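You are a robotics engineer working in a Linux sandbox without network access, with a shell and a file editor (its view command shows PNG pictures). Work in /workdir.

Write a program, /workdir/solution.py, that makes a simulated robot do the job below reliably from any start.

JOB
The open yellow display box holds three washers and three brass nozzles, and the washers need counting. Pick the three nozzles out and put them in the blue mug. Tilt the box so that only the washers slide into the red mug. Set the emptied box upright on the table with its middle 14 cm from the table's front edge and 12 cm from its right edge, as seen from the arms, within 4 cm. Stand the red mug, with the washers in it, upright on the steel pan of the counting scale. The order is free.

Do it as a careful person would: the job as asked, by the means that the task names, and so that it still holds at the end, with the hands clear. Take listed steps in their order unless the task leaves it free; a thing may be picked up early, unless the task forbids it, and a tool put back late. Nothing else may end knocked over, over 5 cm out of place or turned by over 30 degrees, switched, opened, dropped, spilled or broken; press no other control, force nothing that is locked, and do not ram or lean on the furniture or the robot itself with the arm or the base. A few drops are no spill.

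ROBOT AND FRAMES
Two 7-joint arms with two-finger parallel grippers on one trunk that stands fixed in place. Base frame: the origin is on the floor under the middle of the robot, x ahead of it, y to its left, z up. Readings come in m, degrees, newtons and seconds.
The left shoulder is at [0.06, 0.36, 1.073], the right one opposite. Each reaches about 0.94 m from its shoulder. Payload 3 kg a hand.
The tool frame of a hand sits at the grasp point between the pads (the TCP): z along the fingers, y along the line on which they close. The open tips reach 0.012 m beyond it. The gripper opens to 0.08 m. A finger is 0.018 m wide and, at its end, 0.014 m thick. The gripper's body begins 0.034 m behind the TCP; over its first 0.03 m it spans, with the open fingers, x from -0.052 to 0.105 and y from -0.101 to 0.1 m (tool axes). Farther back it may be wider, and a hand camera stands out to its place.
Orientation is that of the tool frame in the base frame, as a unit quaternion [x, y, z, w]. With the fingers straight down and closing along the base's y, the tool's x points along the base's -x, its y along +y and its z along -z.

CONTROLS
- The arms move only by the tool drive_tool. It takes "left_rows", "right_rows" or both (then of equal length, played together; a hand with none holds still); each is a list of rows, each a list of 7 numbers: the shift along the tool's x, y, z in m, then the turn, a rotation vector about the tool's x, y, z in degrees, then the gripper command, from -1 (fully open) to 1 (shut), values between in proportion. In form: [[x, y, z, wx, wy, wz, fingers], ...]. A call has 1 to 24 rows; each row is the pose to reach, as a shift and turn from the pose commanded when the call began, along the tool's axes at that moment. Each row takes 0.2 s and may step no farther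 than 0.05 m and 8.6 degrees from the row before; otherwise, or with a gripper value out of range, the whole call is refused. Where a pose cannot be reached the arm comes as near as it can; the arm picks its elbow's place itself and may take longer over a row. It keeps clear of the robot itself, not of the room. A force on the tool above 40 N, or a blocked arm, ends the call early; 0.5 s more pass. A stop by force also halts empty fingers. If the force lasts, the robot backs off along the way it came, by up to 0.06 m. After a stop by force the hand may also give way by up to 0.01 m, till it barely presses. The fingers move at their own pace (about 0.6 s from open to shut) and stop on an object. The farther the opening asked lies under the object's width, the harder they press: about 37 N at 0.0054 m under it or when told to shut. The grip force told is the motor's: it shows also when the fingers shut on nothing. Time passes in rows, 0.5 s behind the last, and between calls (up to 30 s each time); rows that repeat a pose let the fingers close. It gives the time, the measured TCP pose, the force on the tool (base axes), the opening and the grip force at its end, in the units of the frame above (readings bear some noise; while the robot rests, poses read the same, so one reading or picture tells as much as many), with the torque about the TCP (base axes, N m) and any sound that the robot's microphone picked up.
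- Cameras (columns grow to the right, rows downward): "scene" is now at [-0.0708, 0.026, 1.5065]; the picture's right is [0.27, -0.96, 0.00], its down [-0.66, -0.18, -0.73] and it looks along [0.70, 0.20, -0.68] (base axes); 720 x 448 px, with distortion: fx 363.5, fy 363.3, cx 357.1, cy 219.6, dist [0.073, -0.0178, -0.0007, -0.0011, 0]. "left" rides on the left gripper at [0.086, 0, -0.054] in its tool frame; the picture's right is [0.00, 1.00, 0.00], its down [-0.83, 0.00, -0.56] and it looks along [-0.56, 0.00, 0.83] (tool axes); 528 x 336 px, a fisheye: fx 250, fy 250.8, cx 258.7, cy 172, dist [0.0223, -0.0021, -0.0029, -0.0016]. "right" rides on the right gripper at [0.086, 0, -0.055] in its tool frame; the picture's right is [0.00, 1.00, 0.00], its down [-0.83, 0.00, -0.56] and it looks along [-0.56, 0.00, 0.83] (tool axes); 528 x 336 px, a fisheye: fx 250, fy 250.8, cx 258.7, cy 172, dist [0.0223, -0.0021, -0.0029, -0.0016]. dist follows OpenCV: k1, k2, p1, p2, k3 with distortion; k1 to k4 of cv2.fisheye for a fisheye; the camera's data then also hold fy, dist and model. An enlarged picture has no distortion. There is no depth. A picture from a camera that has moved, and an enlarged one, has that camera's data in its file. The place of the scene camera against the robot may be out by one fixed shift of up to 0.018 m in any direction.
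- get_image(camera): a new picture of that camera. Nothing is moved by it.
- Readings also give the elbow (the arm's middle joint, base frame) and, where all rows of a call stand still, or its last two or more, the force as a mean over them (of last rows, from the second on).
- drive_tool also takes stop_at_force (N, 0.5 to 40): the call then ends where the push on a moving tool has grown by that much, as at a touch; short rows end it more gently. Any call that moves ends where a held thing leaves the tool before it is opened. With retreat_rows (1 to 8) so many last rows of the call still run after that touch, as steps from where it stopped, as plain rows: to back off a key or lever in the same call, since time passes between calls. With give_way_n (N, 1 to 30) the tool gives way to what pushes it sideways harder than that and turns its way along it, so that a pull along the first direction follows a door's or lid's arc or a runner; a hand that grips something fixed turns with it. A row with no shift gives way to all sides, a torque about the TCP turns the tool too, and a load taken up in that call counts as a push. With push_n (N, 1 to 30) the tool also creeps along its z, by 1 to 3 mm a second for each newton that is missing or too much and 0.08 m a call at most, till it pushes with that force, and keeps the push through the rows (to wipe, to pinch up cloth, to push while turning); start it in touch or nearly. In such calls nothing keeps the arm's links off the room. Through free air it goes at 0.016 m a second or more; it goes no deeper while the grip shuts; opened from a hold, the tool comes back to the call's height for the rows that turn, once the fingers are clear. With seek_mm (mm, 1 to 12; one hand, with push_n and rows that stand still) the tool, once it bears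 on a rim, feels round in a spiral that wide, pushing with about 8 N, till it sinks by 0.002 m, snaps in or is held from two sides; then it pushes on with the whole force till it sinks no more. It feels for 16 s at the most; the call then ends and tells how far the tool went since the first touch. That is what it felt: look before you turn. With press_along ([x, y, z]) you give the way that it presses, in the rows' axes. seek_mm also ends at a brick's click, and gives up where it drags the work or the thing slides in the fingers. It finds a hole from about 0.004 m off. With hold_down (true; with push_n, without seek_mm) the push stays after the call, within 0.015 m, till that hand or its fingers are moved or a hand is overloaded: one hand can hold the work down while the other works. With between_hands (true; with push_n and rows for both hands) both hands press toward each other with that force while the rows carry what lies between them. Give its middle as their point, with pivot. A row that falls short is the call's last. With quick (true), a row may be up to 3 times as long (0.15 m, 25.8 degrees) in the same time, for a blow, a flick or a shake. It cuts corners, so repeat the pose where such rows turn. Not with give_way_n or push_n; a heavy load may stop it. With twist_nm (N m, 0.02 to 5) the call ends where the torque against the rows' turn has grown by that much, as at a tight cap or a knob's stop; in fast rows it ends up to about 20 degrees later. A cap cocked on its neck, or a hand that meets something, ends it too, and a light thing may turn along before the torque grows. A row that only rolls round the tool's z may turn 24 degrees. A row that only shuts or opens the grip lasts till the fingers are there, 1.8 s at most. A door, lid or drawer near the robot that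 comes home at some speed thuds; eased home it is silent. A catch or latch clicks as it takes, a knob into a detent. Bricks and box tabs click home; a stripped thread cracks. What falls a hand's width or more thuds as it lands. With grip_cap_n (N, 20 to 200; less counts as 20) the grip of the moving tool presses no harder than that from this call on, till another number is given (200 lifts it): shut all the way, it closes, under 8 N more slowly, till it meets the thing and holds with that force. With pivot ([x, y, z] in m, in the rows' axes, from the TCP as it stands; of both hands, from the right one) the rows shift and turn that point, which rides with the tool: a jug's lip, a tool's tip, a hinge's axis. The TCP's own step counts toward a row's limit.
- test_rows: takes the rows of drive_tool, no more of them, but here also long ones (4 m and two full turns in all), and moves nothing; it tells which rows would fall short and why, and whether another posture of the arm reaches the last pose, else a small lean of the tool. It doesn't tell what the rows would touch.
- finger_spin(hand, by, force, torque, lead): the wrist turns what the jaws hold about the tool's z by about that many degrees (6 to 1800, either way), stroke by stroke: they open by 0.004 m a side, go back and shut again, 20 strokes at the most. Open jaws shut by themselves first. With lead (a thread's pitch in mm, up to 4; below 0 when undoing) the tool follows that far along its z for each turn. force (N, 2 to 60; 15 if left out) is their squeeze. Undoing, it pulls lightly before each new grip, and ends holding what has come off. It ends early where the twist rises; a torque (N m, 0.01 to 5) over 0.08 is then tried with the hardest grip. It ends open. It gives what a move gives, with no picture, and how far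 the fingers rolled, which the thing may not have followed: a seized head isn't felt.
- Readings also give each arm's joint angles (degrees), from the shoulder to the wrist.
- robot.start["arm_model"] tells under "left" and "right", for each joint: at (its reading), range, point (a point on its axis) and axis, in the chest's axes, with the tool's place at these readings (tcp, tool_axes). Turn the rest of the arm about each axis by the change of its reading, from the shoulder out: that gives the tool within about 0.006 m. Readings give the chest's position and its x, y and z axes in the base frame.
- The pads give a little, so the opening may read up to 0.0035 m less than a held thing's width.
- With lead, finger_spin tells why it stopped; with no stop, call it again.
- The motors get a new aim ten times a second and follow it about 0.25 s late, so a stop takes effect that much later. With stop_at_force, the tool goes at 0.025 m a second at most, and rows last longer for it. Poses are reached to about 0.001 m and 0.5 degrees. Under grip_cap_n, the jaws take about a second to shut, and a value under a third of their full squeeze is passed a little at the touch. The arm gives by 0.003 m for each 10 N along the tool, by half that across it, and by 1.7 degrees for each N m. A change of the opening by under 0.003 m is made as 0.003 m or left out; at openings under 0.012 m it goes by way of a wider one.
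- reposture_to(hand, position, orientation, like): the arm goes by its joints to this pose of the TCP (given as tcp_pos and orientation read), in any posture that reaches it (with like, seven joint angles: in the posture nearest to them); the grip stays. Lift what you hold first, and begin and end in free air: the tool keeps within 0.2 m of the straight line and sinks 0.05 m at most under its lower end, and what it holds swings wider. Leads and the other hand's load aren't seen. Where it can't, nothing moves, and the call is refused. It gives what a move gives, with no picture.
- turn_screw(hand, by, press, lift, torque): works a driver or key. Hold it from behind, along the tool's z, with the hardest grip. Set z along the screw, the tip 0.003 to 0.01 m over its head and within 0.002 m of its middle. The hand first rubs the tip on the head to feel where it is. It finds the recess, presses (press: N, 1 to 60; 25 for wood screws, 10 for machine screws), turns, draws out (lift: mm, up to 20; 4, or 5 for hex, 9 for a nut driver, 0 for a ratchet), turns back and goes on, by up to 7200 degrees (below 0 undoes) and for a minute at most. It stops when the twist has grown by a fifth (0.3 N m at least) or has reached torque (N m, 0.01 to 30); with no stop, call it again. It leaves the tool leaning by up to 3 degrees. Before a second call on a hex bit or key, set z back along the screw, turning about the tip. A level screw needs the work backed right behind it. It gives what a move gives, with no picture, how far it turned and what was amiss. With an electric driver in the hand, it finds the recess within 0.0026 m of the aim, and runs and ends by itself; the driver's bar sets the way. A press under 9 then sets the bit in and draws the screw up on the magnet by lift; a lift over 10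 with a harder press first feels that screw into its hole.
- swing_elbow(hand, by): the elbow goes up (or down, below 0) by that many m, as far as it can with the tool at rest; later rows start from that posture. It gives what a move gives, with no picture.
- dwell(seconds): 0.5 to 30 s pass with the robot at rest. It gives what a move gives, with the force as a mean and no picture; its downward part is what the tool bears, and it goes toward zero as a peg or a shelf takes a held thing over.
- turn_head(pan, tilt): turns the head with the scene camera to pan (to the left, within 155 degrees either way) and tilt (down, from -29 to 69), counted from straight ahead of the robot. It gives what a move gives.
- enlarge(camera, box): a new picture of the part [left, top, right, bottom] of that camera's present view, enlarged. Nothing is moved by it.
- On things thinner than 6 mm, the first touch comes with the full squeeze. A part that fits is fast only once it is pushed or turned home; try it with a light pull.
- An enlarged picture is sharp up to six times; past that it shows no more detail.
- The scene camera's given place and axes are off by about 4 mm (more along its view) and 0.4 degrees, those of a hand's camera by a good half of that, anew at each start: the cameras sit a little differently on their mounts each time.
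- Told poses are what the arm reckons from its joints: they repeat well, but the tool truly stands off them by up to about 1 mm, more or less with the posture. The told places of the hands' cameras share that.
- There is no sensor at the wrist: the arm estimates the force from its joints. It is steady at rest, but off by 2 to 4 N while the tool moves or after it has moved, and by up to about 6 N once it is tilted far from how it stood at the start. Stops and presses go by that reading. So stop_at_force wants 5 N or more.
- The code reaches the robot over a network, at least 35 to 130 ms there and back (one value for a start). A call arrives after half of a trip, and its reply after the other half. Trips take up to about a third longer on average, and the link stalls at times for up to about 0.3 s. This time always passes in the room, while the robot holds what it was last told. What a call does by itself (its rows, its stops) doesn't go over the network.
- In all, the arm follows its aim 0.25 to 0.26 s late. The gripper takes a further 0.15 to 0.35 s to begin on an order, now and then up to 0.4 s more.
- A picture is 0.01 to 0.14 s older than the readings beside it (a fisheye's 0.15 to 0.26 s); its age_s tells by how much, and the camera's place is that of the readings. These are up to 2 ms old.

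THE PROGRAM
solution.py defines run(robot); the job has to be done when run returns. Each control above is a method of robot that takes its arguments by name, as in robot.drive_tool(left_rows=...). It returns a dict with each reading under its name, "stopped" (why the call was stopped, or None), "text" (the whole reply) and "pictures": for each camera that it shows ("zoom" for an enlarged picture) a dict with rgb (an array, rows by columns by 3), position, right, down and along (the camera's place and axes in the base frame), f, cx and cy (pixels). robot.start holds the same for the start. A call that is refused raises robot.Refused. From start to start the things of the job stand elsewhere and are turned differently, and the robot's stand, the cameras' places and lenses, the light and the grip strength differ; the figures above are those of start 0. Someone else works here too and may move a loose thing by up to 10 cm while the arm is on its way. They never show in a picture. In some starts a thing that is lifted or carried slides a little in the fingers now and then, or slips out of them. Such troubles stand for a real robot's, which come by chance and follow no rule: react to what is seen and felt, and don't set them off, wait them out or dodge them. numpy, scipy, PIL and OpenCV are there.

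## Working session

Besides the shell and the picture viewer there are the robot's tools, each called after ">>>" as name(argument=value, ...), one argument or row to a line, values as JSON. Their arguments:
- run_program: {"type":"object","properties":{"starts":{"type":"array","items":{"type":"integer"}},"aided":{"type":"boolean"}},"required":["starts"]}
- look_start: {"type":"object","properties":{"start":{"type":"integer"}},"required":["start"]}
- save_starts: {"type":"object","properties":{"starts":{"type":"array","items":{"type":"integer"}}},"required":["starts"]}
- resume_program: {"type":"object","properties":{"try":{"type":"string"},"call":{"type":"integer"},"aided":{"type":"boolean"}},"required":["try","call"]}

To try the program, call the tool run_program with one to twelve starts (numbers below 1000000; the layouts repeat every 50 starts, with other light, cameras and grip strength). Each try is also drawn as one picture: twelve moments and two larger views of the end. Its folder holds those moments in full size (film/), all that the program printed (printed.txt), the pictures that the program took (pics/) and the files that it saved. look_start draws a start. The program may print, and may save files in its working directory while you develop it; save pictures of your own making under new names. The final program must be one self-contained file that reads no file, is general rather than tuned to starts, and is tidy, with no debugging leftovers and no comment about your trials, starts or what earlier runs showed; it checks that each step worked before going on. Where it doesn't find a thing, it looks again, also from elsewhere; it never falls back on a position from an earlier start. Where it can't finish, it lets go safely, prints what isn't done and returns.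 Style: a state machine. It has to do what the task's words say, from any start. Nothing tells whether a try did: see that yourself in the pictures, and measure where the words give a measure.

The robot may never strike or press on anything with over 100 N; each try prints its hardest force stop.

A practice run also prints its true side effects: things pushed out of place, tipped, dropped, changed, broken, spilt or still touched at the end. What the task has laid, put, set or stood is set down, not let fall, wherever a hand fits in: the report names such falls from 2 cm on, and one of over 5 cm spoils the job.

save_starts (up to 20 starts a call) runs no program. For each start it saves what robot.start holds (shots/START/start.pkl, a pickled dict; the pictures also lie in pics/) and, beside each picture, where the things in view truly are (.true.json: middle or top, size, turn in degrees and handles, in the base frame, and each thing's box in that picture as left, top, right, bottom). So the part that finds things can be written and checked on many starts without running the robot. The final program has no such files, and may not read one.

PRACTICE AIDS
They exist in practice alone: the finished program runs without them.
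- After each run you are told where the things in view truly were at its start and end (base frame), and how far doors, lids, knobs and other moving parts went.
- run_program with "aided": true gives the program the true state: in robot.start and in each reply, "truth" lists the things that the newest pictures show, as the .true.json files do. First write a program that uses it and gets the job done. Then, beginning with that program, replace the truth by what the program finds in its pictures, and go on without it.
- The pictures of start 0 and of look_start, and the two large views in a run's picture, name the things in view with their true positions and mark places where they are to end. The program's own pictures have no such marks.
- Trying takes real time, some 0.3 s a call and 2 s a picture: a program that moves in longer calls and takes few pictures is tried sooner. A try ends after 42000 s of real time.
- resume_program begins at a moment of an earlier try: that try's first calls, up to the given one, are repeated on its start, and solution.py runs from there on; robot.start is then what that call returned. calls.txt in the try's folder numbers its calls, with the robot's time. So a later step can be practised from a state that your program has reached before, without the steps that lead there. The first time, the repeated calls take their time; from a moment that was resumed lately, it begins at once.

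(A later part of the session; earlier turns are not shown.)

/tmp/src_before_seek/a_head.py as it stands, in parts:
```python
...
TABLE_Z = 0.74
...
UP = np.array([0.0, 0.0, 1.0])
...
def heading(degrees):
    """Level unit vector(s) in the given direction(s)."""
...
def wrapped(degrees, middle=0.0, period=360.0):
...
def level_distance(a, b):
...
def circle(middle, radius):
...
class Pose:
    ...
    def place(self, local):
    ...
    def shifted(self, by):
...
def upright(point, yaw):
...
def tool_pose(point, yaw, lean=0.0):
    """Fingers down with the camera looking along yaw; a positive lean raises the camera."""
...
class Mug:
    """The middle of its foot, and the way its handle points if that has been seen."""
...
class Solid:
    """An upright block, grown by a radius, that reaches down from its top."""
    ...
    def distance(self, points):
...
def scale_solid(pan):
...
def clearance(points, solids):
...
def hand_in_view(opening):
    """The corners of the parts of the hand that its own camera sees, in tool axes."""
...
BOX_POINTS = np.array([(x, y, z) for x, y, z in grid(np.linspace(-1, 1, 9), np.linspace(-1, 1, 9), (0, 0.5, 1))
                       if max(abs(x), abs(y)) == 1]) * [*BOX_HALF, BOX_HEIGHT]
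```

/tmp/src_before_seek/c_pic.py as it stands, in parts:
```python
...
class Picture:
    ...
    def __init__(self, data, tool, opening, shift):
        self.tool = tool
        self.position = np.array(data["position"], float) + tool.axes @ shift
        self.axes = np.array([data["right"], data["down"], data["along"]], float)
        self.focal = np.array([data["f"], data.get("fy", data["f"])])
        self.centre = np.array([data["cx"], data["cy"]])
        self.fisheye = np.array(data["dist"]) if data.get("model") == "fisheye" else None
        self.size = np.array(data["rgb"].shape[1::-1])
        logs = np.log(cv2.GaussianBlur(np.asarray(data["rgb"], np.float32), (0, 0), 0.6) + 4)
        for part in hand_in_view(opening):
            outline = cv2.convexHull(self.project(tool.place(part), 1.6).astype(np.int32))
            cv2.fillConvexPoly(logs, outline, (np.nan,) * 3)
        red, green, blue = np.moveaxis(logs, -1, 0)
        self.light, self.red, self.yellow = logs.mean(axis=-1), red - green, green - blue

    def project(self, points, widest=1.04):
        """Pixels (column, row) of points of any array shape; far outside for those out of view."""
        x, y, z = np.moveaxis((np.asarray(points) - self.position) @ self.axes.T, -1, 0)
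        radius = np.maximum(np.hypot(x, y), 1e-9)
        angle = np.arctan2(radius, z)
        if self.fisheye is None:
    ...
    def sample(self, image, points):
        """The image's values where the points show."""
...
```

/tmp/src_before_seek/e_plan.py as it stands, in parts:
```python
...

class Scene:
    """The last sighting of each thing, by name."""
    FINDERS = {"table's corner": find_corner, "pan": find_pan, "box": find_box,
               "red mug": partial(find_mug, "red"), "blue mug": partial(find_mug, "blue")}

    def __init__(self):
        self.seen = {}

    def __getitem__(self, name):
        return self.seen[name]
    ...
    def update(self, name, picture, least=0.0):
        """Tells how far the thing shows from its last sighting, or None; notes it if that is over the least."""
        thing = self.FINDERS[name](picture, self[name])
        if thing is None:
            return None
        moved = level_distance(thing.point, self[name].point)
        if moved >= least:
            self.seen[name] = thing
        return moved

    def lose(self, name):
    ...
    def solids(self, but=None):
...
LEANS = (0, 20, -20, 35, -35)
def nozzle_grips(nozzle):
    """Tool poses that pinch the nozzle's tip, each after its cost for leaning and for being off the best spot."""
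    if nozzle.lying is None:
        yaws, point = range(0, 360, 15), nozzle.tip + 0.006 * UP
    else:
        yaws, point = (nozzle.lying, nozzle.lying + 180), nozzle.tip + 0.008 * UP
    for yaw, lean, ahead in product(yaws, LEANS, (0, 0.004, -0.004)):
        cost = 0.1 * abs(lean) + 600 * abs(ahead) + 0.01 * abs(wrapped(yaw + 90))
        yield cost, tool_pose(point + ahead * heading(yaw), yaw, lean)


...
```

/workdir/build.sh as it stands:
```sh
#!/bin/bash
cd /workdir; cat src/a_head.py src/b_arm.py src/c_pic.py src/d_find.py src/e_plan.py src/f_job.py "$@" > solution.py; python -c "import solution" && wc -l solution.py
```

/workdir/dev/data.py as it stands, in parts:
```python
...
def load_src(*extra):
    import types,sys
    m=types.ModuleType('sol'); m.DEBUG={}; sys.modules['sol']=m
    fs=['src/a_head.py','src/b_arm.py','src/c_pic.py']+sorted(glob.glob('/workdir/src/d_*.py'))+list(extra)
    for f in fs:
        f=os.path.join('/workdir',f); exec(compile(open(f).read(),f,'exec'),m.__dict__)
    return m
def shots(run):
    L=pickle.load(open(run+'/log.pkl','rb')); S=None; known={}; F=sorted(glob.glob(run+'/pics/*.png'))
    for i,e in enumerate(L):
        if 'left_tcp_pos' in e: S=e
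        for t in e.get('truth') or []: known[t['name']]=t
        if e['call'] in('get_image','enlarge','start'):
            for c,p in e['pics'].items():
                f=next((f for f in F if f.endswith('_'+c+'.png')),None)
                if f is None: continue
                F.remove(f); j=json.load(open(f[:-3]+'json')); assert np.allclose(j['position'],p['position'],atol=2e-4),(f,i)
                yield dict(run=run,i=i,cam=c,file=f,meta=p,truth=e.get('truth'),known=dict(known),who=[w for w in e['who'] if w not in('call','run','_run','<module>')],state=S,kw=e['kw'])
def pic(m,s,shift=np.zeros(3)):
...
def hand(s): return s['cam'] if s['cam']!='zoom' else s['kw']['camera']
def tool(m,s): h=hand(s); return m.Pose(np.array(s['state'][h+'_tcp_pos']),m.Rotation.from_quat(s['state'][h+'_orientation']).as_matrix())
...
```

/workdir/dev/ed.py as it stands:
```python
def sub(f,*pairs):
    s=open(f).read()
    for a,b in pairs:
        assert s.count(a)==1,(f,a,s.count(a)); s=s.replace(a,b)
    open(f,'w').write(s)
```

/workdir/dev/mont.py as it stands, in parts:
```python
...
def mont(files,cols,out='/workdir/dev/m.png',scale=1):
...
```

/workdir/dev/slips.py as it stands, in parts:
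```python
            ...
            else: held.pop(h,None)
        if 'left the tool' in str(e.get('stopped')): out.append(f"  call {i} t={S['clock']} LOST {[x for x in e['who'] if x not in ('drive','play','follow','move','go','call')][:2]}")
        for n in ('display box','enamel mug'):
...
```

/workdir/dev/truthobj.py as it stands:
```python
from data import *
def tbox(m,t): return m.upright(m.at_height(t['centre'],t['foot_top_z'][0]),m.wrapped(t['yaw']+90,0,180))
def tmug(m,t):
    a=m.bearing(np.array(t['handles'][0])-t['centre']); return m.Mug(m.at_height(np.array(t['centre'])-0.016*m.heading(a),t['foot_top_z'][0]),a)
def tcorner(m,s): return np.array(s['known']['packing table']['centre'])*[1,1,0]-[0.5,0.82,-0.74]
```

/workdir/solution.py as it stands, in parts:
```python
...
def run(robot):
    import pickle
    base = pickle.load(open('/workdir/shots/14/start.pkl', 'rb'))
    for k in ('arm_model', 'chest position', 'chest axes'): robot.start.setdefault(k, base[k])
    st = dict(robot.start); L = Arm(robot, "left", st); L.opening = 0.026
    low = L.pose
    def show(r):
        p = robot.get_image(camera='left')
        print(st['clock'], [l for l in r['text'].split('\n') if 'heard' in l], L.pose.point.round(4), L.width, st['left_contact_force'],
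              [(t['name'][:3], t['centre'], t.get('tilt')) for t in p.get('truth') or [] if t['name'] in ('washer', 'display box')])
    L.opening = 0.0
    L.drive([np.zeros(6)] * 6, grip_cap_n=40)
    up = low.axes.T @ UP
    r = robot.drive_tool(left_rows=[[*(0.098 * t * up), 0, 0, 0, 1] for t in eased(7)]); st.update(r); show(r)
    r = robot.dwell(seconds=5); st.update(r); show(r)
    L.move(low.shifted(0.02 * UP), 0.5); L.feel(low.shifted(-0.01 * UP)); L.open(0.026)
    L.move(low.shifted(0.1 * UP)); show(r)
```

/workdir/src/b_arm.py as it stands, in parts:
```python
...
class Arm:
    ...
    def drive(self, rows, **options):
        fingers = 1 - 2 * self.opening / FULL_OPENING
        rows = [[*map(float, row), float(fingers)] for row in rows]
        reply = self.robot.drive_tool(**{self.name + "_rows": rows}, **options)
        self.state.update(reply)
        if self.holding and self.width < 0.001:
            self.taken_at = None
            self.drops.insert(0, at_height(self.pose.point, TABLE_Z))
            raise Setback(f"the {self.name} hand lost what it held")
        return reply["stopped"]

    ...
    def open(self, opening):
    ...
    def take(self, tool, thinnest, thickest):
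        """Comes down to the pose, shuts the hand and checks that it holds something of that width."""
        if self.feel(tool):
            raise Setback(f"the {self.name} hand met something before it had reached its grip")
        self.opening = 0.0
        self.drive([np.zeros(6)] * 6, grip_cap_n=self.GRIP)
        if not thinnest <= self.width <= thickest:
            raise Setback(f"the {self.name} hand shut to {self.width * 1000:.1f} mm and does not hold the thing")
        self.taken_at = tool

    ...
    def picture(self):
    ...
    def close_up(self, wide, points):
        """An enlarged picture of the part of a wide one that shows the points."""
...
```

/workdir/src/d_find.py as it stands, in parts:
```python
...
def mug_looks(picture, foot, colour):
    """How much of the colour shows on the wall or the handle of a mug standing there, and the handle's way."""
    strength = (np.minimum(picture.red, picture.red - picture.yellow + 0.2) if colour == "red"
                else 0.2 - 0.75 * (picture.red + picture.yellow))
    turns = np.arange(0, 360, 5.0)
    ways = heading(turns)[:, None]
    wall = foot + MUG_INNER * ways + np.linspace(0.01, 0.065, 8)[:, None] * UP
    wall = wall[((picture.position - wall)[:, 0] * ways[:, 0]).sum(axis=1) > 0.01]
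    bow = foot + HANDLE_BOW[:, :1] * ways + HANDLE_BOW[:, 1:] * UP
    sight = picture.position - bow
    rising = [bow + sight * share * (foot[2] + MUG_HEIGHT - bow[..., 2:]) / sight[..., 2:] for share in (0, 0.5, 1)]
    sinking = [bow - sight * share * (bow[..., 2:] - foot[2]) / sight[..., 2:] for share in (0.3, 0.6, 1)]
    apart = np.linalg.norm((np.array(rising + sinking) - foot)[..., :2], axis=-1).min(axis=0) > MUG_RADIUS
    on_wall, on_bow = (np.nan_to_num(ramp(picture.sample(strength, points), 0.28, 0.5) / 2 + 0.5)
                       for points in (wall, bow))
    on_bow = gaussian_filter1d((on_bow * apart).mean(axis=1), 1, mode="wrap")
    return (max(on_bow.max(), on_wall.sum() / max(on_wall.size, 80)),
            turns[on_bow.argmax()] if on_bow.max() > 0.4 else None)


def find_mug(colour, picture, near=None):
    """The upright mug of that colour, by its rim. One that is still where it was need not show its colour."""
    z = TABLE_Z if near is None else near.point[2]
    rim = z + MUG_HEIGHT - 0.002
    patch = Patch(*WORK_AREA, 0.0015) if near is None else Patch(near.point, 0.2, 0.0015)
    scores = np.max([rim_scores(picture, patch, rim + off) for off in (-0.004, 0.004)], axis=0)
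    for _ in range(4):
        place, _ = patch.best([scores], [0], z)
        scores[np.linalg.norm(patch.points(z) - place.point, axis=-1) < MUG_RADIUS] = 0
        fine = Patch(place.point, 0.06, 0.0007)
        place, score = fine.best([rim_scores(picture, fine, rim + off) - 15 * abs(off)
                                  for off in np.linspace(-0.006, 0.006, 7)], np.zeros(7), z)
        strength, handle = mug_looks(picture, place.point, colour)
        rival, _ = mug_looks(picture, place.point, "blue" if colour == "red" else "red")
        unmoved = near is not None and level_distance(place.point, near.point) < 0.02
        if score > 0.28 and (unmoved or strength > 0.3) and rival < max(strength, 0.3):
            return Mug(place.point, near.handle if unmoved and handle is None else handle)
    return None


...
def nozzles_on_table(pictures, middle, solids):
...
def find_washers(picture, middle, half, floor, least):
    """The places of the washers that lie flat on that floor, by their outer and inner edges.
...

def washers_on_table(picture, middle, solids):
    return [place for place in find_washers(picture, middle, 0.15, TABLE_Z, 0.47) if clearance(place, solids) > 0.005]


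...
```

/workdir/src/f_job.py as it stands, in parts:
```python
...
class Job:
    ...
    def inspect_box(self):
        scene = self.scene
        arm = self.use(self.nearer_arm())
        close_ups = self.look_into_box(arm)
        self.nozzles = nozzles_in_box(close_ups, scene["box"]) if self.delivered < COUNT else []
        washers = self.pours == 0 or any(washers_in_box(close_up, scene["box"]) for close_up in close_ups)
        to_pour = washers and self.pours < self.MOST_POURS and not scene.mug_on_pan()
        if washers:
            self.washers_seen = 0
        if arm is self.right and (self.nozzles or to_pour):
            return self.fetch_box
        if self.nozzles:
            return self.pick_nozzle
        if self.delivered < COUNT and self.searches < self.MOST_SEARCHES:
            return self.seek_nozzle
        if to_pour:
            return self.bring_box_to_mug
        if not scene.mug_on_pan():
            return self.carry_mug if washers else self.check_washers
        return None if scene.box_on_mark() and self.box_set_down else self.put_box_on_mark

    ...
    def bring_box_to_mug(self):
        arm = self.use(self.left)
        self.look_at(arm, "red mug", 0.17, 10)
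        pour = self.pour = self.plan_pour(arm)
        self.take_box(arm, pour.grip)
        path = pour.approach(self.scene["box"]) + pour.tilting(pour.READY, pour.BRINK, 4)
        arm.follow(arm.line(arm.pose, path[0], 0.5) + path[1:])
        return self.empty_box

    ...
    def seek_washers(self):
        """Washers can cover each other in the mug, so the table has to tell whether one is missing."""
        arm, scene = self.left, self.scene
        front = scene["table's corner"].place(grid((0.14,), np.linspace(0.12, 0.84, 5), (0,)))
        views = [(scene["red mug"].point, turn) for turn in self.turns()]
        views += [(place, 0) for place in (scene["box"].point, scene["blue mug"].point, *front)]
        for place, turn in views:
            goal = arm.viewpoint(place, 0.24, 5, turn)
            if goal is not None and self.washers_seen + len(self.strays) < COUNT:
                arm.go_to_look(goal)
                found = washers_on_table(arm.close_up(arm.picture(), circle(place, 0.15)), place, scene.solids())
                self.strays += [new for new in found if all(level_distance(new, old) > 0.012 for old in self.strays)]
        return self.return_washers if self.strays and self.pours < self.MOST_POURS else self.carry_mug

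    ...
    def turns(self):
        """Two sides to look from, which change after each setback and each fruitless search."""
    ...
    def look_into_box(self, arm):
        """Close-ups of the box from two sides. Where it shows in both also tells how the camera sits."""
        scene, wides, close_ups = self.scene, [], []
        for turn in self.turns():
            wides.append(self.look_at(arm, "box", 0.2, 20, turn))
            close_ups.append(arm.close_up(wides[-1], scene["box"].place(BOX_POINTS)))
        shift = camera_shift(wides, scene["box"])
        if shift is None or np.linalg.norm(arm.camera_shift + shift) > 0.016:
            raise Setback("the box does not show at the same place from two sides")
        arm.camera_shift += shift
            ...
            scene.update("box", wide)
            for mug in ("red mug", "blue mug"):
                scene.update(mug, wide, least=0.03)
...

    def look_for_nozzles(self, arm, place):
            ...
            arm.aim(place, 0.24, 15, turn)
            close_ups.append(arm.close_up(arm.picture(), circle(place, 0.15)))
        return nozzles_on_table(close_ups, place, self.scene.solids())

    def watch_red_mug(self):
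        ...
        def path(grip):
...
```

```bash
cd /workdir && python - <<'E'
import sys; sys.path.insert(0,'dev')
from data import *; from mont import mont
A=[s for s in shots('runs/030_start53') if s['cam']!='zoom']
S=[s for s in A if s['i']==239]+[s for s in A if s['i']>251][:5]
print([s['i'] for s in S]); mont([s['file'] for s in S],3,scale=0.85)
import glob
for r in sorted(glob.glob('runs/0[123]*/log.pkl')):
    L=pickle.load(open(r,'rb')); t=None
    for i,e in enumerate(L):
        if e['call']!='drive_tool': continue
        h='left' if 'left_rows' in e['kw'] else 'right'
        if 'grip_cap_n' in e['kw']: t=e; what=[w for w in e['who'] if w in('pick_nozzle','take_box','carry_mug','return_washers')][0][:9]
        if 'left the tool' in e['text'] and t: print(r[5:-8].replace('_start','/'),what,'h',round(e[h+'_tcp_pos'][2]-t[h+'_tcp_pos'][2],2),end=' | ')
E
```

```text
[239, 254, 256, 258, 260, 262]Traceback (most recent call last):
  File "<stdin>", line 12, in <module>
IndexError: list index out of range
```

View /workdir/dev/m.png

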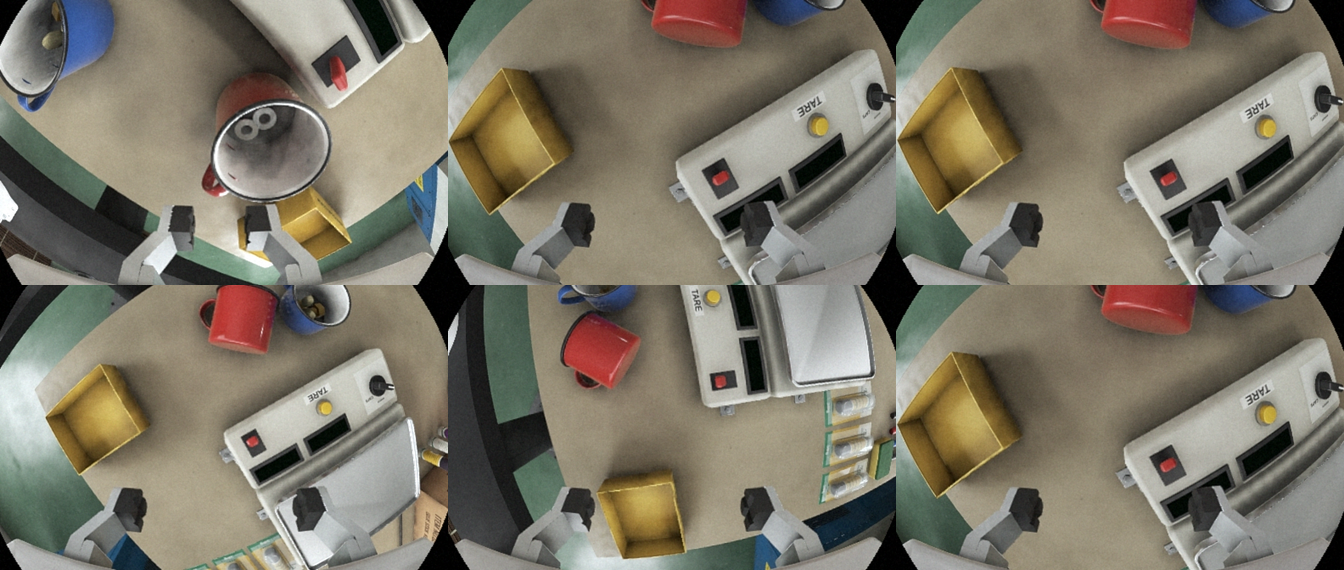

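```bash
cd /workdir && python - <<'E'
import glob,pickle
n=0
for r in sorted(glob.glob('runs/0[123]*/log.pkl')):
    L=pickle.load(open(r,'rb')); t=None; ev=[]
    for i,e in enumerate(L):
        if e['call']!='drive_tool': continue
        h='left' if 'left_rows' in e['kw'] else 'right'
        if 'grip_cap_n' in e['kw']: t=e; what=([w for w in e['who'] if w in('pick_nozzle','take_box','carry_mug','return_washers')]+['?'])[0][:9]
        if 'left the tool' in e['text'] and t: ev.append(what)
    n+=1
    if ev: print(r[5:-8].replace('_start','/'),ev,end=' | ')
print(n)
E
grep -h "left the tool" runs/00*/printed.txt | wc -l; python - <<'E'
import json,glob
for f in sorted(glob.glob('/workdir/shots/3/pics/*scene*.true.json')+glob.glob('/workdir/shots/3/*.true.json'))[:1]:
    for t in json.load(open(f)):
        if 'mug' in t['name']: print(t)
E
```

```text
010/17 ['?'] | 011/0 ['pick_nozz'] | 011/1 ['pick_nozz'] | 013/10 ['carry_mug'] | 013/8 ['pick_nozz'] | 014/11 ['take_box'] | 015/24 ['pick_nozz'] | 016/26 ['pick_nozz'] | 017/28 ['pick_nozz'] | 017/30 ['take_box'] | 017/33 ['take_box'] | 021/30 ['pick_nozz', 'pick_nozz', 'take_box'] | 021/36 ['pick_nozz'] | 021/39 ['pick_nozz'] | 030/53 ['pick_nozz', 'carry_mug'] | 030/64 ['pick_nozz', 'pick_nozz', 'return_wa'] | 030/68 ['pick_nozz'] | 58
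6Traceback (most recent call last):
  File "<stdin>", line 4, in <module>
TypeError: string indices must be integers, not 'str'
```

```bash
cd /workdir && PYTHONPATH=dev python - <<'E'
from ed import sub
sub('src/c_pic.py',
('''        logs = np.log(cv2.GaussianBlur(np.asarray(data["rgb"], np.float32), (0, 0), 0.6) + 4)
        for part in hand_in_view(opening):
            outline = cv2.convexHull(self.project(tool.place(part), 1.6).astype(np.int32))
            cv2.fillConvexPoly(logs, outline, (np.nan,) * 3)
        red, green, blue = np.moveaxis(logs, -1, 0)
        self.light, self.red, self.yellow = logs.mean(axis=-1), red - green, green - blue
''','''        logs = np.log(cv2.GaussianBlur(np.asarray(data["rgb"], np.float32), (0, 0), 0.6) + 4)
        red, green, blue = np.moveaxis(logs, -1, 0)
        self.light, self.red, self.yellow = logs.mean(axis=-1), red - green, green - blue
        for part in hand_in_view(opening):
            self.hide(tool.place(part))

    def hide(self, corners):
        """Blanks what the convex body with these corners covers."""
        outline = cv2.convexHull(self.project(corners, 1.6).astype(np.int32))
        for image in (self.light, self.red, self.yellow):
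            cv2.fillConvexPoly(image, outline, np.nan)
'''))
sub('src/f_job.py',
('''            close_ups.append(arm.close_up(arm.picture(), circle(place, 0.15)))
        return nozzles_on_table''','''            close_ups.append(arm.close_up(arm.picture(), circle(place, 0.15)))
            close_ups[-1].hide(self.scene["box"].place(1.04 * BOX_POINTS))
        return nozzles_on_table'''))
E
cat > /tmp/t1.py <<'E'
import sys; sys.path.insert(0,'/workdir/dev')
from data import *
m=load_src('src/e_plan.py')
r='runs/030_start61'; L=pickle.load(open(r+'/log.pkl','rb'))
for s in shots(r):
    if s['i'] in (12,15,44,51):
        P=pic(m,s)
        for foot in ([0.511,0.198,0.74],[0.504,0.205,0.74]):
            print(s['i'],[m.mug_looks(P,np.array(foot),c) for c in('red','blue')])
        if s['i']==44:
            ways=m.heading(np.arange(0,360,30.))[:,None]; foot=np.array([0.504,0.205,0.74])
            wall=foot+m.MUG_INNER*ways+np.linspace(0.01,0.065,4)[:,None]*m.UP
            wall=wall[((P.position-wall)[:,0]*ways[:,0]).sum(axis=1)>0.01]
            print(P.sample(P.red,wall).round(2),P.sample(P.yellow,wall).round(2))
E
python /tmp/t1.py; ls dev/*.py
```

```text
12 [(np.float32(0.0), None), (np.float32(0.0), None)]
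12 [(np.float32(0.0), None), (np.float32(0.0), None)]
15 [(np.float32(0.89993507), None), (np.float32(0.9873755), np.float64(30.0))]
15 [(np.float32(0.9512988), None), (np.float32(0.9903547), np.float64(20.0))]
44 [(np.float32(0.12547976), None), (np.float32(0.0), None)]
44 [(np.float32(0.19517744), None), (np.float32(0.0), None)]
[[0.51 0.54 0.04 0.07]
 [0.36 0.34 0.2  0.07]
 [0.28 0.29 0.04 0.09]] [[ 0.2   0.2  -0.03  0.03]
 [ 0.18  0.18  0.16  0.02]
 [ 0.17  0.17  0.06  0.05]]
51 [(np.float32(0.24659601), None), (np.float32(0.0), None)]
51 [(np.float32(0.7423472), np.float64(285.0)), (np.float32(0.0), None)]
dev/aid_log.py
dev/aid_resume.py
dev/aid_state.py
dev/aid_trouble.py
dev/aid_truth.py
dev/aid_which.py
dev/data.py
dev/e_job_aided.py
dev/ed.py
dev/ev.py
dev/kin.py
dev/lay.py
dev/lib0.py
dev/mont.py
dev/mugs.py
dev/pourstudy.py
dev/rel.py
dev/scatter.py
dev/slips.py
dev/t_box.py
dev/t_box2.py
dev/t_col.py
dev/t_col2.py
dev/t_in.py
dev/t_mug.py
dev/t_mugscore.py
dev/t_near.py
dev/t_noz.py
dev/t_obs.py
dev/t_strays.py
dev/t_surv2.py
dev/t_survey.py
dev/t_wcount.py
dev/t_wcount2.py
dev/t_wcount3.py
dev/tr.py
dev/truthobj.py
```

```bash
cd /workdir && PYTHONPATH=dev python - <<'E'
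from ed import sub
sub('src/d_find.py',
('''    """How much of the colour shows on the wall or the handle of a mug standing there, and the handle's way."""''',
 '''    """How much of the colour shows on the wall and on the handle of a mug standing there, and the handle's way."""'''),
('''    return (max(on_bow.max(), on_wall.sum() / max(on_wall.size, 80)),
            turns[on_bow.argmax()] if on_bow.max() > 0.4 else None)
''','''    return on_wall.sum() / max(on_wall.size, 80), on_bow.max(), turns[on_bow.argmax()] if on_bow.max() > 0.4 else None


def mug_colour(picture, foot):
    """The colour on the wall of a mug standing there, else that on its handle, and the handle's way."""
    looks = {colour: mug_looks(picture, foot, colour) for colour in ("red", "blue")}
    for part in (0, 1):
        colour = max(looks, key=lambda colour: looks[colour][part])
        if looks[colour][part] > 0.3:
            return colour, looks[colour][2]
    return None, None
'''),
('''        strength, handle = mug_looks(picture, place.point, colour)
        rival, _ = mug_looks(picture, place.point, "blue" if colour == "red" else "red")
        unmoved = near is not None and level_distance(place.point, near.point) < 0.02
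        if score > 0.28 and (unmoved or strength > 0.3) and rival < max(strength, 0.3):
''','''        shown, handle = mug_colour(picture, place.point)
        unmoved = near is not None and level_distance(place.point, near.point) < 0.02
        if score > 0.28 and (shown == colour or shown is None and unmoved):
'''),
('''def washers_on_table(picture, middle, solids):
    return [place for place in find_washers(picture, middle, 0.15, TABLE_Z, 0.47) if clearance(place, solids) > 0.005]
''','''def washers_on_table(picture, middle, solids, pan):
    """Leaves out the strip along the scale, whose bolted feet look much like washers."""
    return [place for place in find_washers(picture, middle, 0.15, TABLE_Z, 0.42)
            if clearance(place, solids) > 0.005 and scale_solid(pan).distance(place) > 0.02]
'''))
sub('src/e_plan.py',
('''        moved = level_distance(thing.point, self[name].point)
        if moved >= least:
''','''        moved = level_distance(thing.point, self[name].point)
        if moved > 0.03 and any(level_distance(thing.point, self[mug].point) < 0.06 for mug in MUGS if mug != name):
            return None
        if moved >= least:
'''),
('''        """Tells how far the thing shows from its last sighting, or None; notes it if that is over the least."""
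''','''        """Tells how far the thing shows from its last sighting, and notes it if that is over the least.

        Tells None if it does not show, or seems to have gone where a mug stands.
        """
'''),
('''class Scene:
''','''MUGS = ("red mug", "blue mug")


class Scene:
'''))
sub('src/f_job.py',
('''            for mug in ("red mug", "blue mug"):''','''            for mug in MUGS:'''),
('''                found = washers_on_table(arm.close_up(arm.picture(), circle(place, 0.15)), place, scene.solids())
''','''                close_up = arm.close_up(arm.picture(), circle(place, 0.15))
                found = washers_on_table(close_up, place, scene.solids(), scene["pan"])
'''))
E
cat dev/t_near.py | head -50; cat dev/t_surv2.py | head -40
```

```text
import sys; sys.path.insert(0,'/workdir/dev')
from truthobj import *
from multiprocessing import Pool
m=load_src()
def score_at(picture,point):
    z=point[2]; rim = z + m.MUG_HEIGHT - 0.002
    fine = m.Patch(point, 0.06, 0.0007)
    place, score = fine.best([m.rim_scores(picture, fine, rim + off) - 15 * abs(off) for off in np.linspace(-0.006, 0.006, 7)], np.zeros(7), z)
    return score,m.level_distance(place.point,point)
def one(r):
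    L=pickle.load(open(r+'/log.pkl','rb')); out=[]
    for s in shots(r):
        st=next((w for w in s['who'] if w in('carry_nozzle','count_nozzles','bring_box_to_mug','check_washers','carry_mug','watch_red_mug')),None)
        if st is None or (s['cam']=='zoom')!=(st=='watch_red_mug') or ('recheck' in s['who'] and st=='bring_box_to_mug'): continue
        b=next((e['belief'] for e in L[s['i']:] if 'belief' in e),None)
        if b is None: continue
        name='blue mug' if 'nozzle' in st else 'red mug'
        if name not in b['seen']: continue
        pt=b['seen'][name][0]
        if st=='carry_mug':
            pb=[e['belief'] for e in L[:s['i']] if 'belief' in e][-1]['seen'].get(name)
            if pb is not None and not any('set_down' in e['who'] and 'carry_mug' in e['who'] for e in L[:s['i']]): pt=pb[0]
        sc,d=score_at(pic(m,s),pt)
        out.append(f"{st[:7]}{'R' if 'recheck' in s['who'] else ''} {sc:.2f}")
    return r[5:]+' '+' | '.join(out)
if __name__=='__main__':
    R=[r for r in sorted(glob.glob(sys.argv[1])) if os.path.exists(r+'/log.pkl') and not r.startswith('runs/014')]
    with Pool(2) as P: print('\n'.join(P.map(one,R)))
import sys; sys.path.insert(0,'/workdir/dev')
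from t_mugscore import *
from multiprocessing import Pool
def corner_score(picture):
    import types
    out={}
    orig=m.Patch.best
    def best(self,*a):
        r=orig(self,*a); out['r']=r; return r
    m.Patch.best=best
    m.find_corner(picture); c=out['r']
    m.find_pan(picture); p=out['r']
    m.Patch.best=orig
    pts=p[0].place(m.grid(np.linspace(-.07,.07,9),np.linspace(-.11,.11,9),(0,)))
    table = np.nanmedian(picture.sample(picture.red, m.Patch([0.5, 0], (0.15, 0.25), 0.01).points(m.TABLE_Z)))
    red=picture.sample(picture.red,pts); yel=picture.sample(picture.yellow,pts)
    return c,p,np.nanmedian(red)-table,np.nanmedian(yel),np.isfinite(red).mean()
def one(r):
    L=pickle.load(open(r+'/log.pkl','rb'))
    B=[e['belief'] for e in L if 'belief' in e]
    if not B: return []
    seen=B[0]['seen']; rows=[]
    for s in shots(r):
        if s['cam'] in('left','right') and 'survey' in s['who'] and s['i']<40:
            p=pic(m,s); c,pn,red,yel,vis=corner_score(p)
            rows.append(dict(f=s['file'],corner=(m.level_distance(c[0].point,seen["table's corner"][0]),c[1]),pan=(m.level_distance(pn[0].point,seen['pan'][0]),pn[1],red,yel,vis),
               mugs=[(m.level_distance(q,seen['red mug'][0]),m.level_distance(q,seen['blue mug'][0]),b,c_,d) for q,a,b,c_,d in cands(p)]))
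    return rows
if __name__=='__main__':
    R=[r for r in sorted(glob.glob('runs/01*')) if os.path.exists(r+'/log.pkl') and not r.startswith('runs/014')]
    with Pool(os.cpu_count()) as P: rows=sum(P.map(one,R),[])
    pickle.dump(rows,open('/tmp/surv2.pkl','wb'))
    print(len(rows))
    print('corner true',sorted(round(r['corner'][1],2) for r in rows if r['corner'][0]<.015))
    print('corner false',sorted(round(r['corner'][1],2) for r in rows if r['corner'][0]>=.015)[-12:])
    print('pan true',sorted(tuple(np.round(r['pan'][1:],2).tolist()) for r in rows if r['pan'][0]<.02))
    print('pan false',sorted(tuple(np.round(r['pan'][1:],2).tolist()) for r in rows if r['pan'][0]>=.02)[-12:])
    T=[(round(s,2),round(c,2)) for r in rows for dr,db,s,cr,cb in r['mugs'] for d,c in((dr,cr),(db,cb)) if d<.02]
    F=[(round(s,2),round(c,2)) for r in rows for dr,db,s,cr,cb in r['mugs'] for d,c in((dr,cr),(db,cb)) if d>=.02 and c>.3]
    print('mug true',len(T),sorted(T)[:30]); print('mug false',sorted(F)[-20:])
```

```bash
cd /workdir && cat > dev/t_mugreg.py <<'E'
"""find_mug on all wide pictures before the mug is carried: false moves anywhere, misses in the aimed views"""
import sys; sys.path.insert(0,'/workdir/dev')
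from data import *
from multiprocessing import Pool
m=load_src()
def one(r):
    L=pickle.load(open(r+'/log.pkl','rb')); out=[]; n=0
    end=next((i for i,e in enumerate(L) if 'carry_mug' in e['who'] and 'take' in e['who']),len(L))
    B=[e['belief'] for e in L[:end] if 'belief' in e and len(e['belief']['seen'])==5]
    if not B: return r
    true={c:m.Mug(*B[-1]['seen'][c+' mug']) for c in('red','blue')}
    for s in shots(r):
        if s['i']==0 or s['i']>min(end,220) or (s['cam']=='zoom')!=('watch_red_mug' in s['who']): continue
        b=next((e['belief'] for e in L[s['i']:] if 'belief' in e),B[-1]); P=pic(m,s,b['shifts'][hand(s)=='right'])
        w=s['who']; aimed='blue' if 'carry_nozzle' in w or 'count_nozzles' in w else 'red' if 'watch_red_mug' in w or 'check_washers' in w or 'carry_mug' in w or ('bring_box_to_mug' in w and 'look_at' in w) else None
        for c in true:
            if c!=aimed and not('survey' in w or 'look_into_box' in w): continue
            f=m.find_mug(c,P,None if 'survey' in w else true[c]); n+=1
            if f is None and c==aimed: out.append(f"miss {c} {s['i']}")
            if f and m.level_distance(f.point,true[c].point)>.03: out.append(f"FALSE {c} {s['i']} {m.level_distance(f.point,true[c].point):.3f}")
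    return f"{r[5:].replace('_start','/')} {n} {out or ''}"
if __name__=='__main__':
    R=[r for a in sys.argv[1:] for r in sorted(glob.glob(a)) if os.path.exists(r+'/log.pkl')]
    with Pool(os.cpu_count()) as P: print(' | '.join(P.map(one,R)))
E
nproc; time timeout 570 python dev/t_mugreg.py 'runs/030*' 'runs/021*'
```

```text
2
030/50 41  | 030/53 47  | 030/57 41  | 030/61 49 ['miss blue 44'] | 030/64 49  | 030/68 46  | 030/72 41  | 030/85 41  | 021/30 52  | 021/34 43  | 021/35 43  | 021/36 48  | 021/37 47  | 021/38 43  | 021/39 48 
real	3m47.714s
user	7m1.958s
sys	0m3.049s
```

```bash
cd /workdir && cat > dev/t_tab.py <<'E'
"""nozzles_on_table on all pairs of search pictures"""
import sys; sys.path.insert(0,'/workdir/dev')
from data import *; from mont import mont
import cv2
m=load_src(); ims=[]
for r in sys.argv[2:]:
    L=pickle.load(open(r+'/log.pkl','rb'))
    S=[s for s in shots(r) if s['cam']=='zoom' and 'seek_nozzle' in s['who']][:int(sys.argv[1])]; line=r[5:]
    for a,c in zip(S[::2],S[1::2]):
        b=next(e['belief'] for e in L[c['i']:] if 'belief' in e); T=b['seen']; box=m.upright(*T['box'])
        sol=[m.scale_solid(m.upright(*T['pan'])),m.Solid(T['box'][0]+.05*m.UP,m.BOX_HALF,T['box'][1])]+[x for n in('red mug','blue mug') for x in m.Mug(*T[n]).solids()]
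        P=[pic(m,s,b['shifts'][0]) for s in(a,c)]
        for p in P: p.hide(box.place(1.04*m.BOX_POINTS))
        z=a['meta']; mid=np.array(z['position'])+np.array(z['along'])*(0.74-z['position'][2])/z['along'][2]
        N=m.nozzles_on_table(P,mid,sol); line+=f" | {c['i']} {[(n.foot[:2].round(3).tolist(),n.lying and int(n.lying)) for n in N]}"
        if N:
            for s,p in zip((a,c),P):
                im=np.array(Image.open(s['file']).convert('RGB')); n=N[0]
                u,v=(int(x) for x in p.project(n.tip)); cv2.circle(im,(u,v),3,(255,0,255),-1); cv2.circle(im,tuple(int(x) for x in p.project(n.hexagon+.009*m.UP)),3,(0,255,0),-1)
                im=np.pad(im,((110,110),(110,110),(0,0)))[v:v+220,u:u+220]; ims.append(im)
    print(line)
mont(ims,6)
E
python dev/t_tab.py 12 runs/030_start61 runs/030_start53 runs/030_start64; python dev/tr.py runs/030_start53 114 121;  python dev/tr.py runs/030_start53 143 149
```

```text
030_start61 | 116 [] | 122 [] | 143 [] | 149 [] | 169 [] | 175 []
030_start53 | 107 [([0.449, 0.108], 70)] | 113 [([0.448, 0.106], 70)] | 136 [([0.424, 0.114], 70)] | 142 [([0.425, 0.114], 70)] | 164 [([0.413, 0.081], 70)] | 170 [([0.414, 0.081], 70)]
030_start64 | 108 [([0.497, 0.033], None)] | 114 [([0.497, 0.034], None)] | 138 [([0.496, 0.05], None)] | 144 [([0.496, 0.049], None)]
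114 252.0 drag_nozzle/hover_over_nozzle/open [0.439 0.103 0.91 ] [ 0.17  0.09 -0.98] w 0.0261 f 0.0 [0.2, 1.1, 1.4] 2 
115 256.4 hover_over_nozzle/go/follow/play [0.436 0.091 0.913] [-0.05  0.06 -1.  ] w 0.0261 f 0.1 [1.2, 0.8, -1.9] 19 
116 260.8 hover_over_nozzle/go/follow/play [0.435 0.082 0.85 ] [ 0. -0. -1.] w 0.0261 f 0.0 [0.6, 0.9, -1.0] 19 
117 262.2 drag_nozzle/open [0.435 0.082 0.85 ] [ 0. -0. -1.] w 0.0 f 27.5 [0.5, 0.9, -1.1] 2 
118 266.3 drag_nozzle/feel/<genexpr>/play [0.434 0.082 0.773] [ 0. -0. -1.] w 0.0 f 26.9 [0.3, -0.2, -0.7] 7 STOP
119 267.2 drag_nozzle/feel/<genexpr>/play [0.434 0.082 0.773] [ 0. -0. -1.] w 0.0 f 27.6 [0.7, -0.2, -0.8] 2 STOP
120 269.8 drag_nozzle/draw [0.408 0.089 0.773] [ 0.01 -0.   -1.  ] w 0.0 f 27.8 [2.5, -1.0, 5.6] 10 
    drag_nozzle {'box': ([0.466, -0.142, 0.74], 0), 'red mug': ([0.568, 0.057, 0.74], 180)}
143 315.3 pick_nozzle/hover_over_nozzle/open [0.42  0.104 0.911] [ 0.06  0.18 -0.98] w 0.0256 f 0.1 [-0.4, -0.9, 1.6] 2 
144 320.3 hover_over_nozzle/go/follow/play [0.423 0.11  0.914] [-0.43  0.02 -0.9 ] w 0.0256 f 0.1 [1.4, -0.6, 0.1] 22 
145 325.1 hover_over_nozzle/go/follow/play [0.423 0.114 0.85 ] [-0.2  -0.54 -0.82] w 0.0256 f 0.0 [1.4, 0.5, -1.4] 21 
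146 329.6 take/feel/<genexpr>/play [0.424 0.114 0.757] [-0.2  -0.54 -0.82] w 0.0256 f 0.0 [1.4, -1.2, -3.1] 8 
147 331.9 pick_nozzle/take/take [0.424 0.114 0.757] [-0.2  -0.54 -0.82] w 0.0 f 28.0 [1.4, -0.3, -3.4] 6 
    pick_nozzle {'box': ([0.467, -0.142, 0.74], 0), 'red mug': ([0.568, 0.057, 0.74], 180)}
148 333.2 recover/release/open [0.424 0.114 0.756] [-0.2  -0.54 -0.82] w 0.0079 f 0.0 [1.3, -0.3, -3.5] 2 
```

View /workdir/dev/m.png

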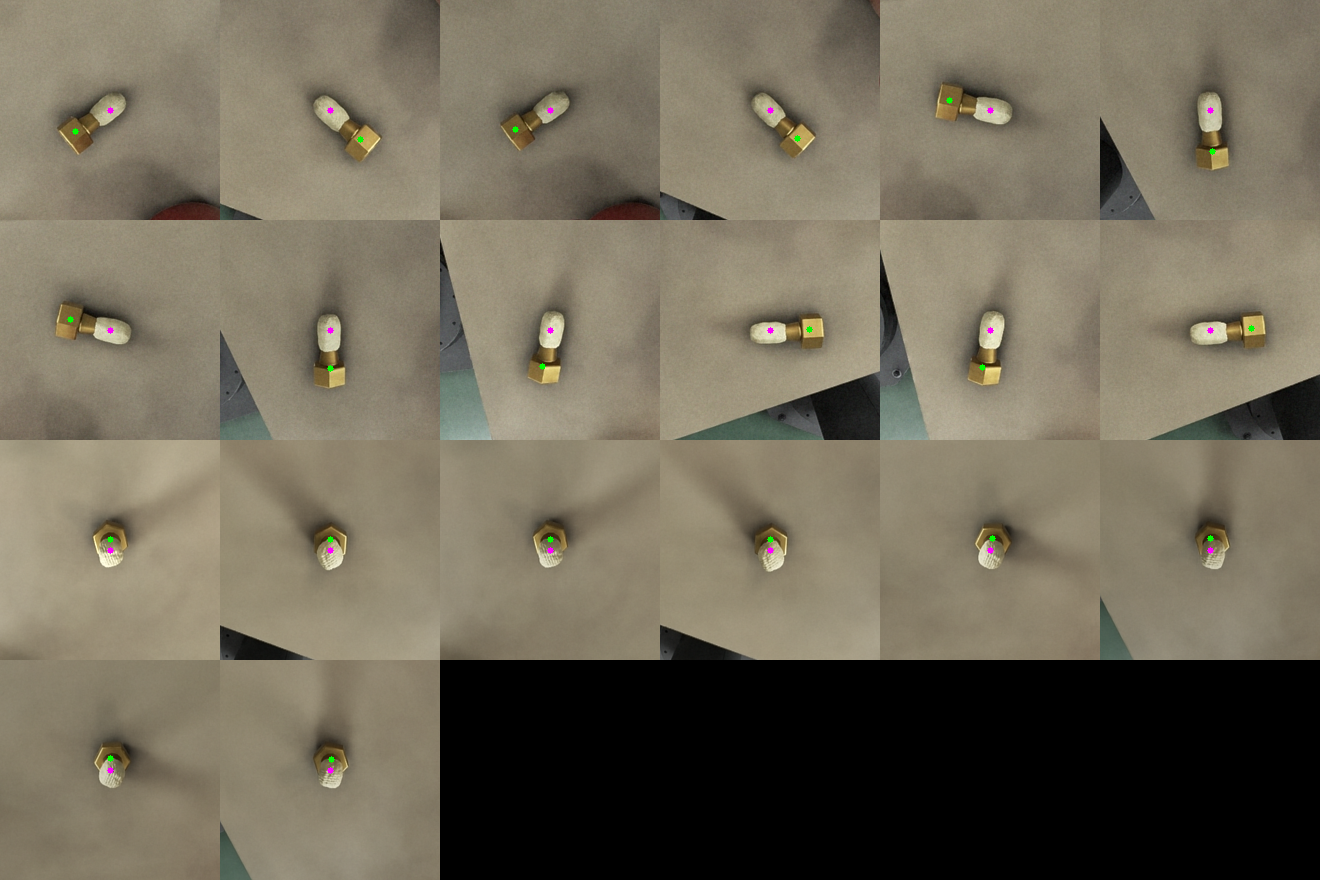

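```bash
cd /workdir && PYTHONPATH=dev python - <<'E'
from ed import sub
sub('src/e_plan.py',
('''    if nozzle.lying is None:
        yaws, point = range(0, 360, 15), nozzle.tip + 0.006 * UP
    else:
        yaws, point = (nozzle.lying, nozzle.lying + 180), nozzle.tip + 0.008 * UP
    for yaw, lean, ahead in product(yaws, LEANS, (0, 0.004, -0.004)):
        cost = 0.1 * abs(lean) + 600 * abs(ahead) + 0.01 * abs(wrapped(yaw + 90))
        yield cost, tool_pose(point + ahead * heading(yaw), yaw, lean)
''','''    yaws, above = (range(0, 360, 15), 0.006) if nozzle.lying is None else ((nozzle.lying, nozzle.lying + 180), 0.008)
    for yaw, lean, ahead in product(yaws, LEANS, (0, 0.004, -0.004)):
        cost = 0.1 * abs(lean) + 600 * abs(ahead) + 0.01 * abs(wrapped(yaw + 90))
        tool = tool_pose(nozzle.tip + ahead * heading(yaw), yaw, lean)
        yield cost, tool.shifted(above * tool.axes[:, 2] / tool.axes[2, 2])
'''))
E
./build.sh dev/aid_state.py dev/aid_log.py
```

```text
1618 solution.py
```

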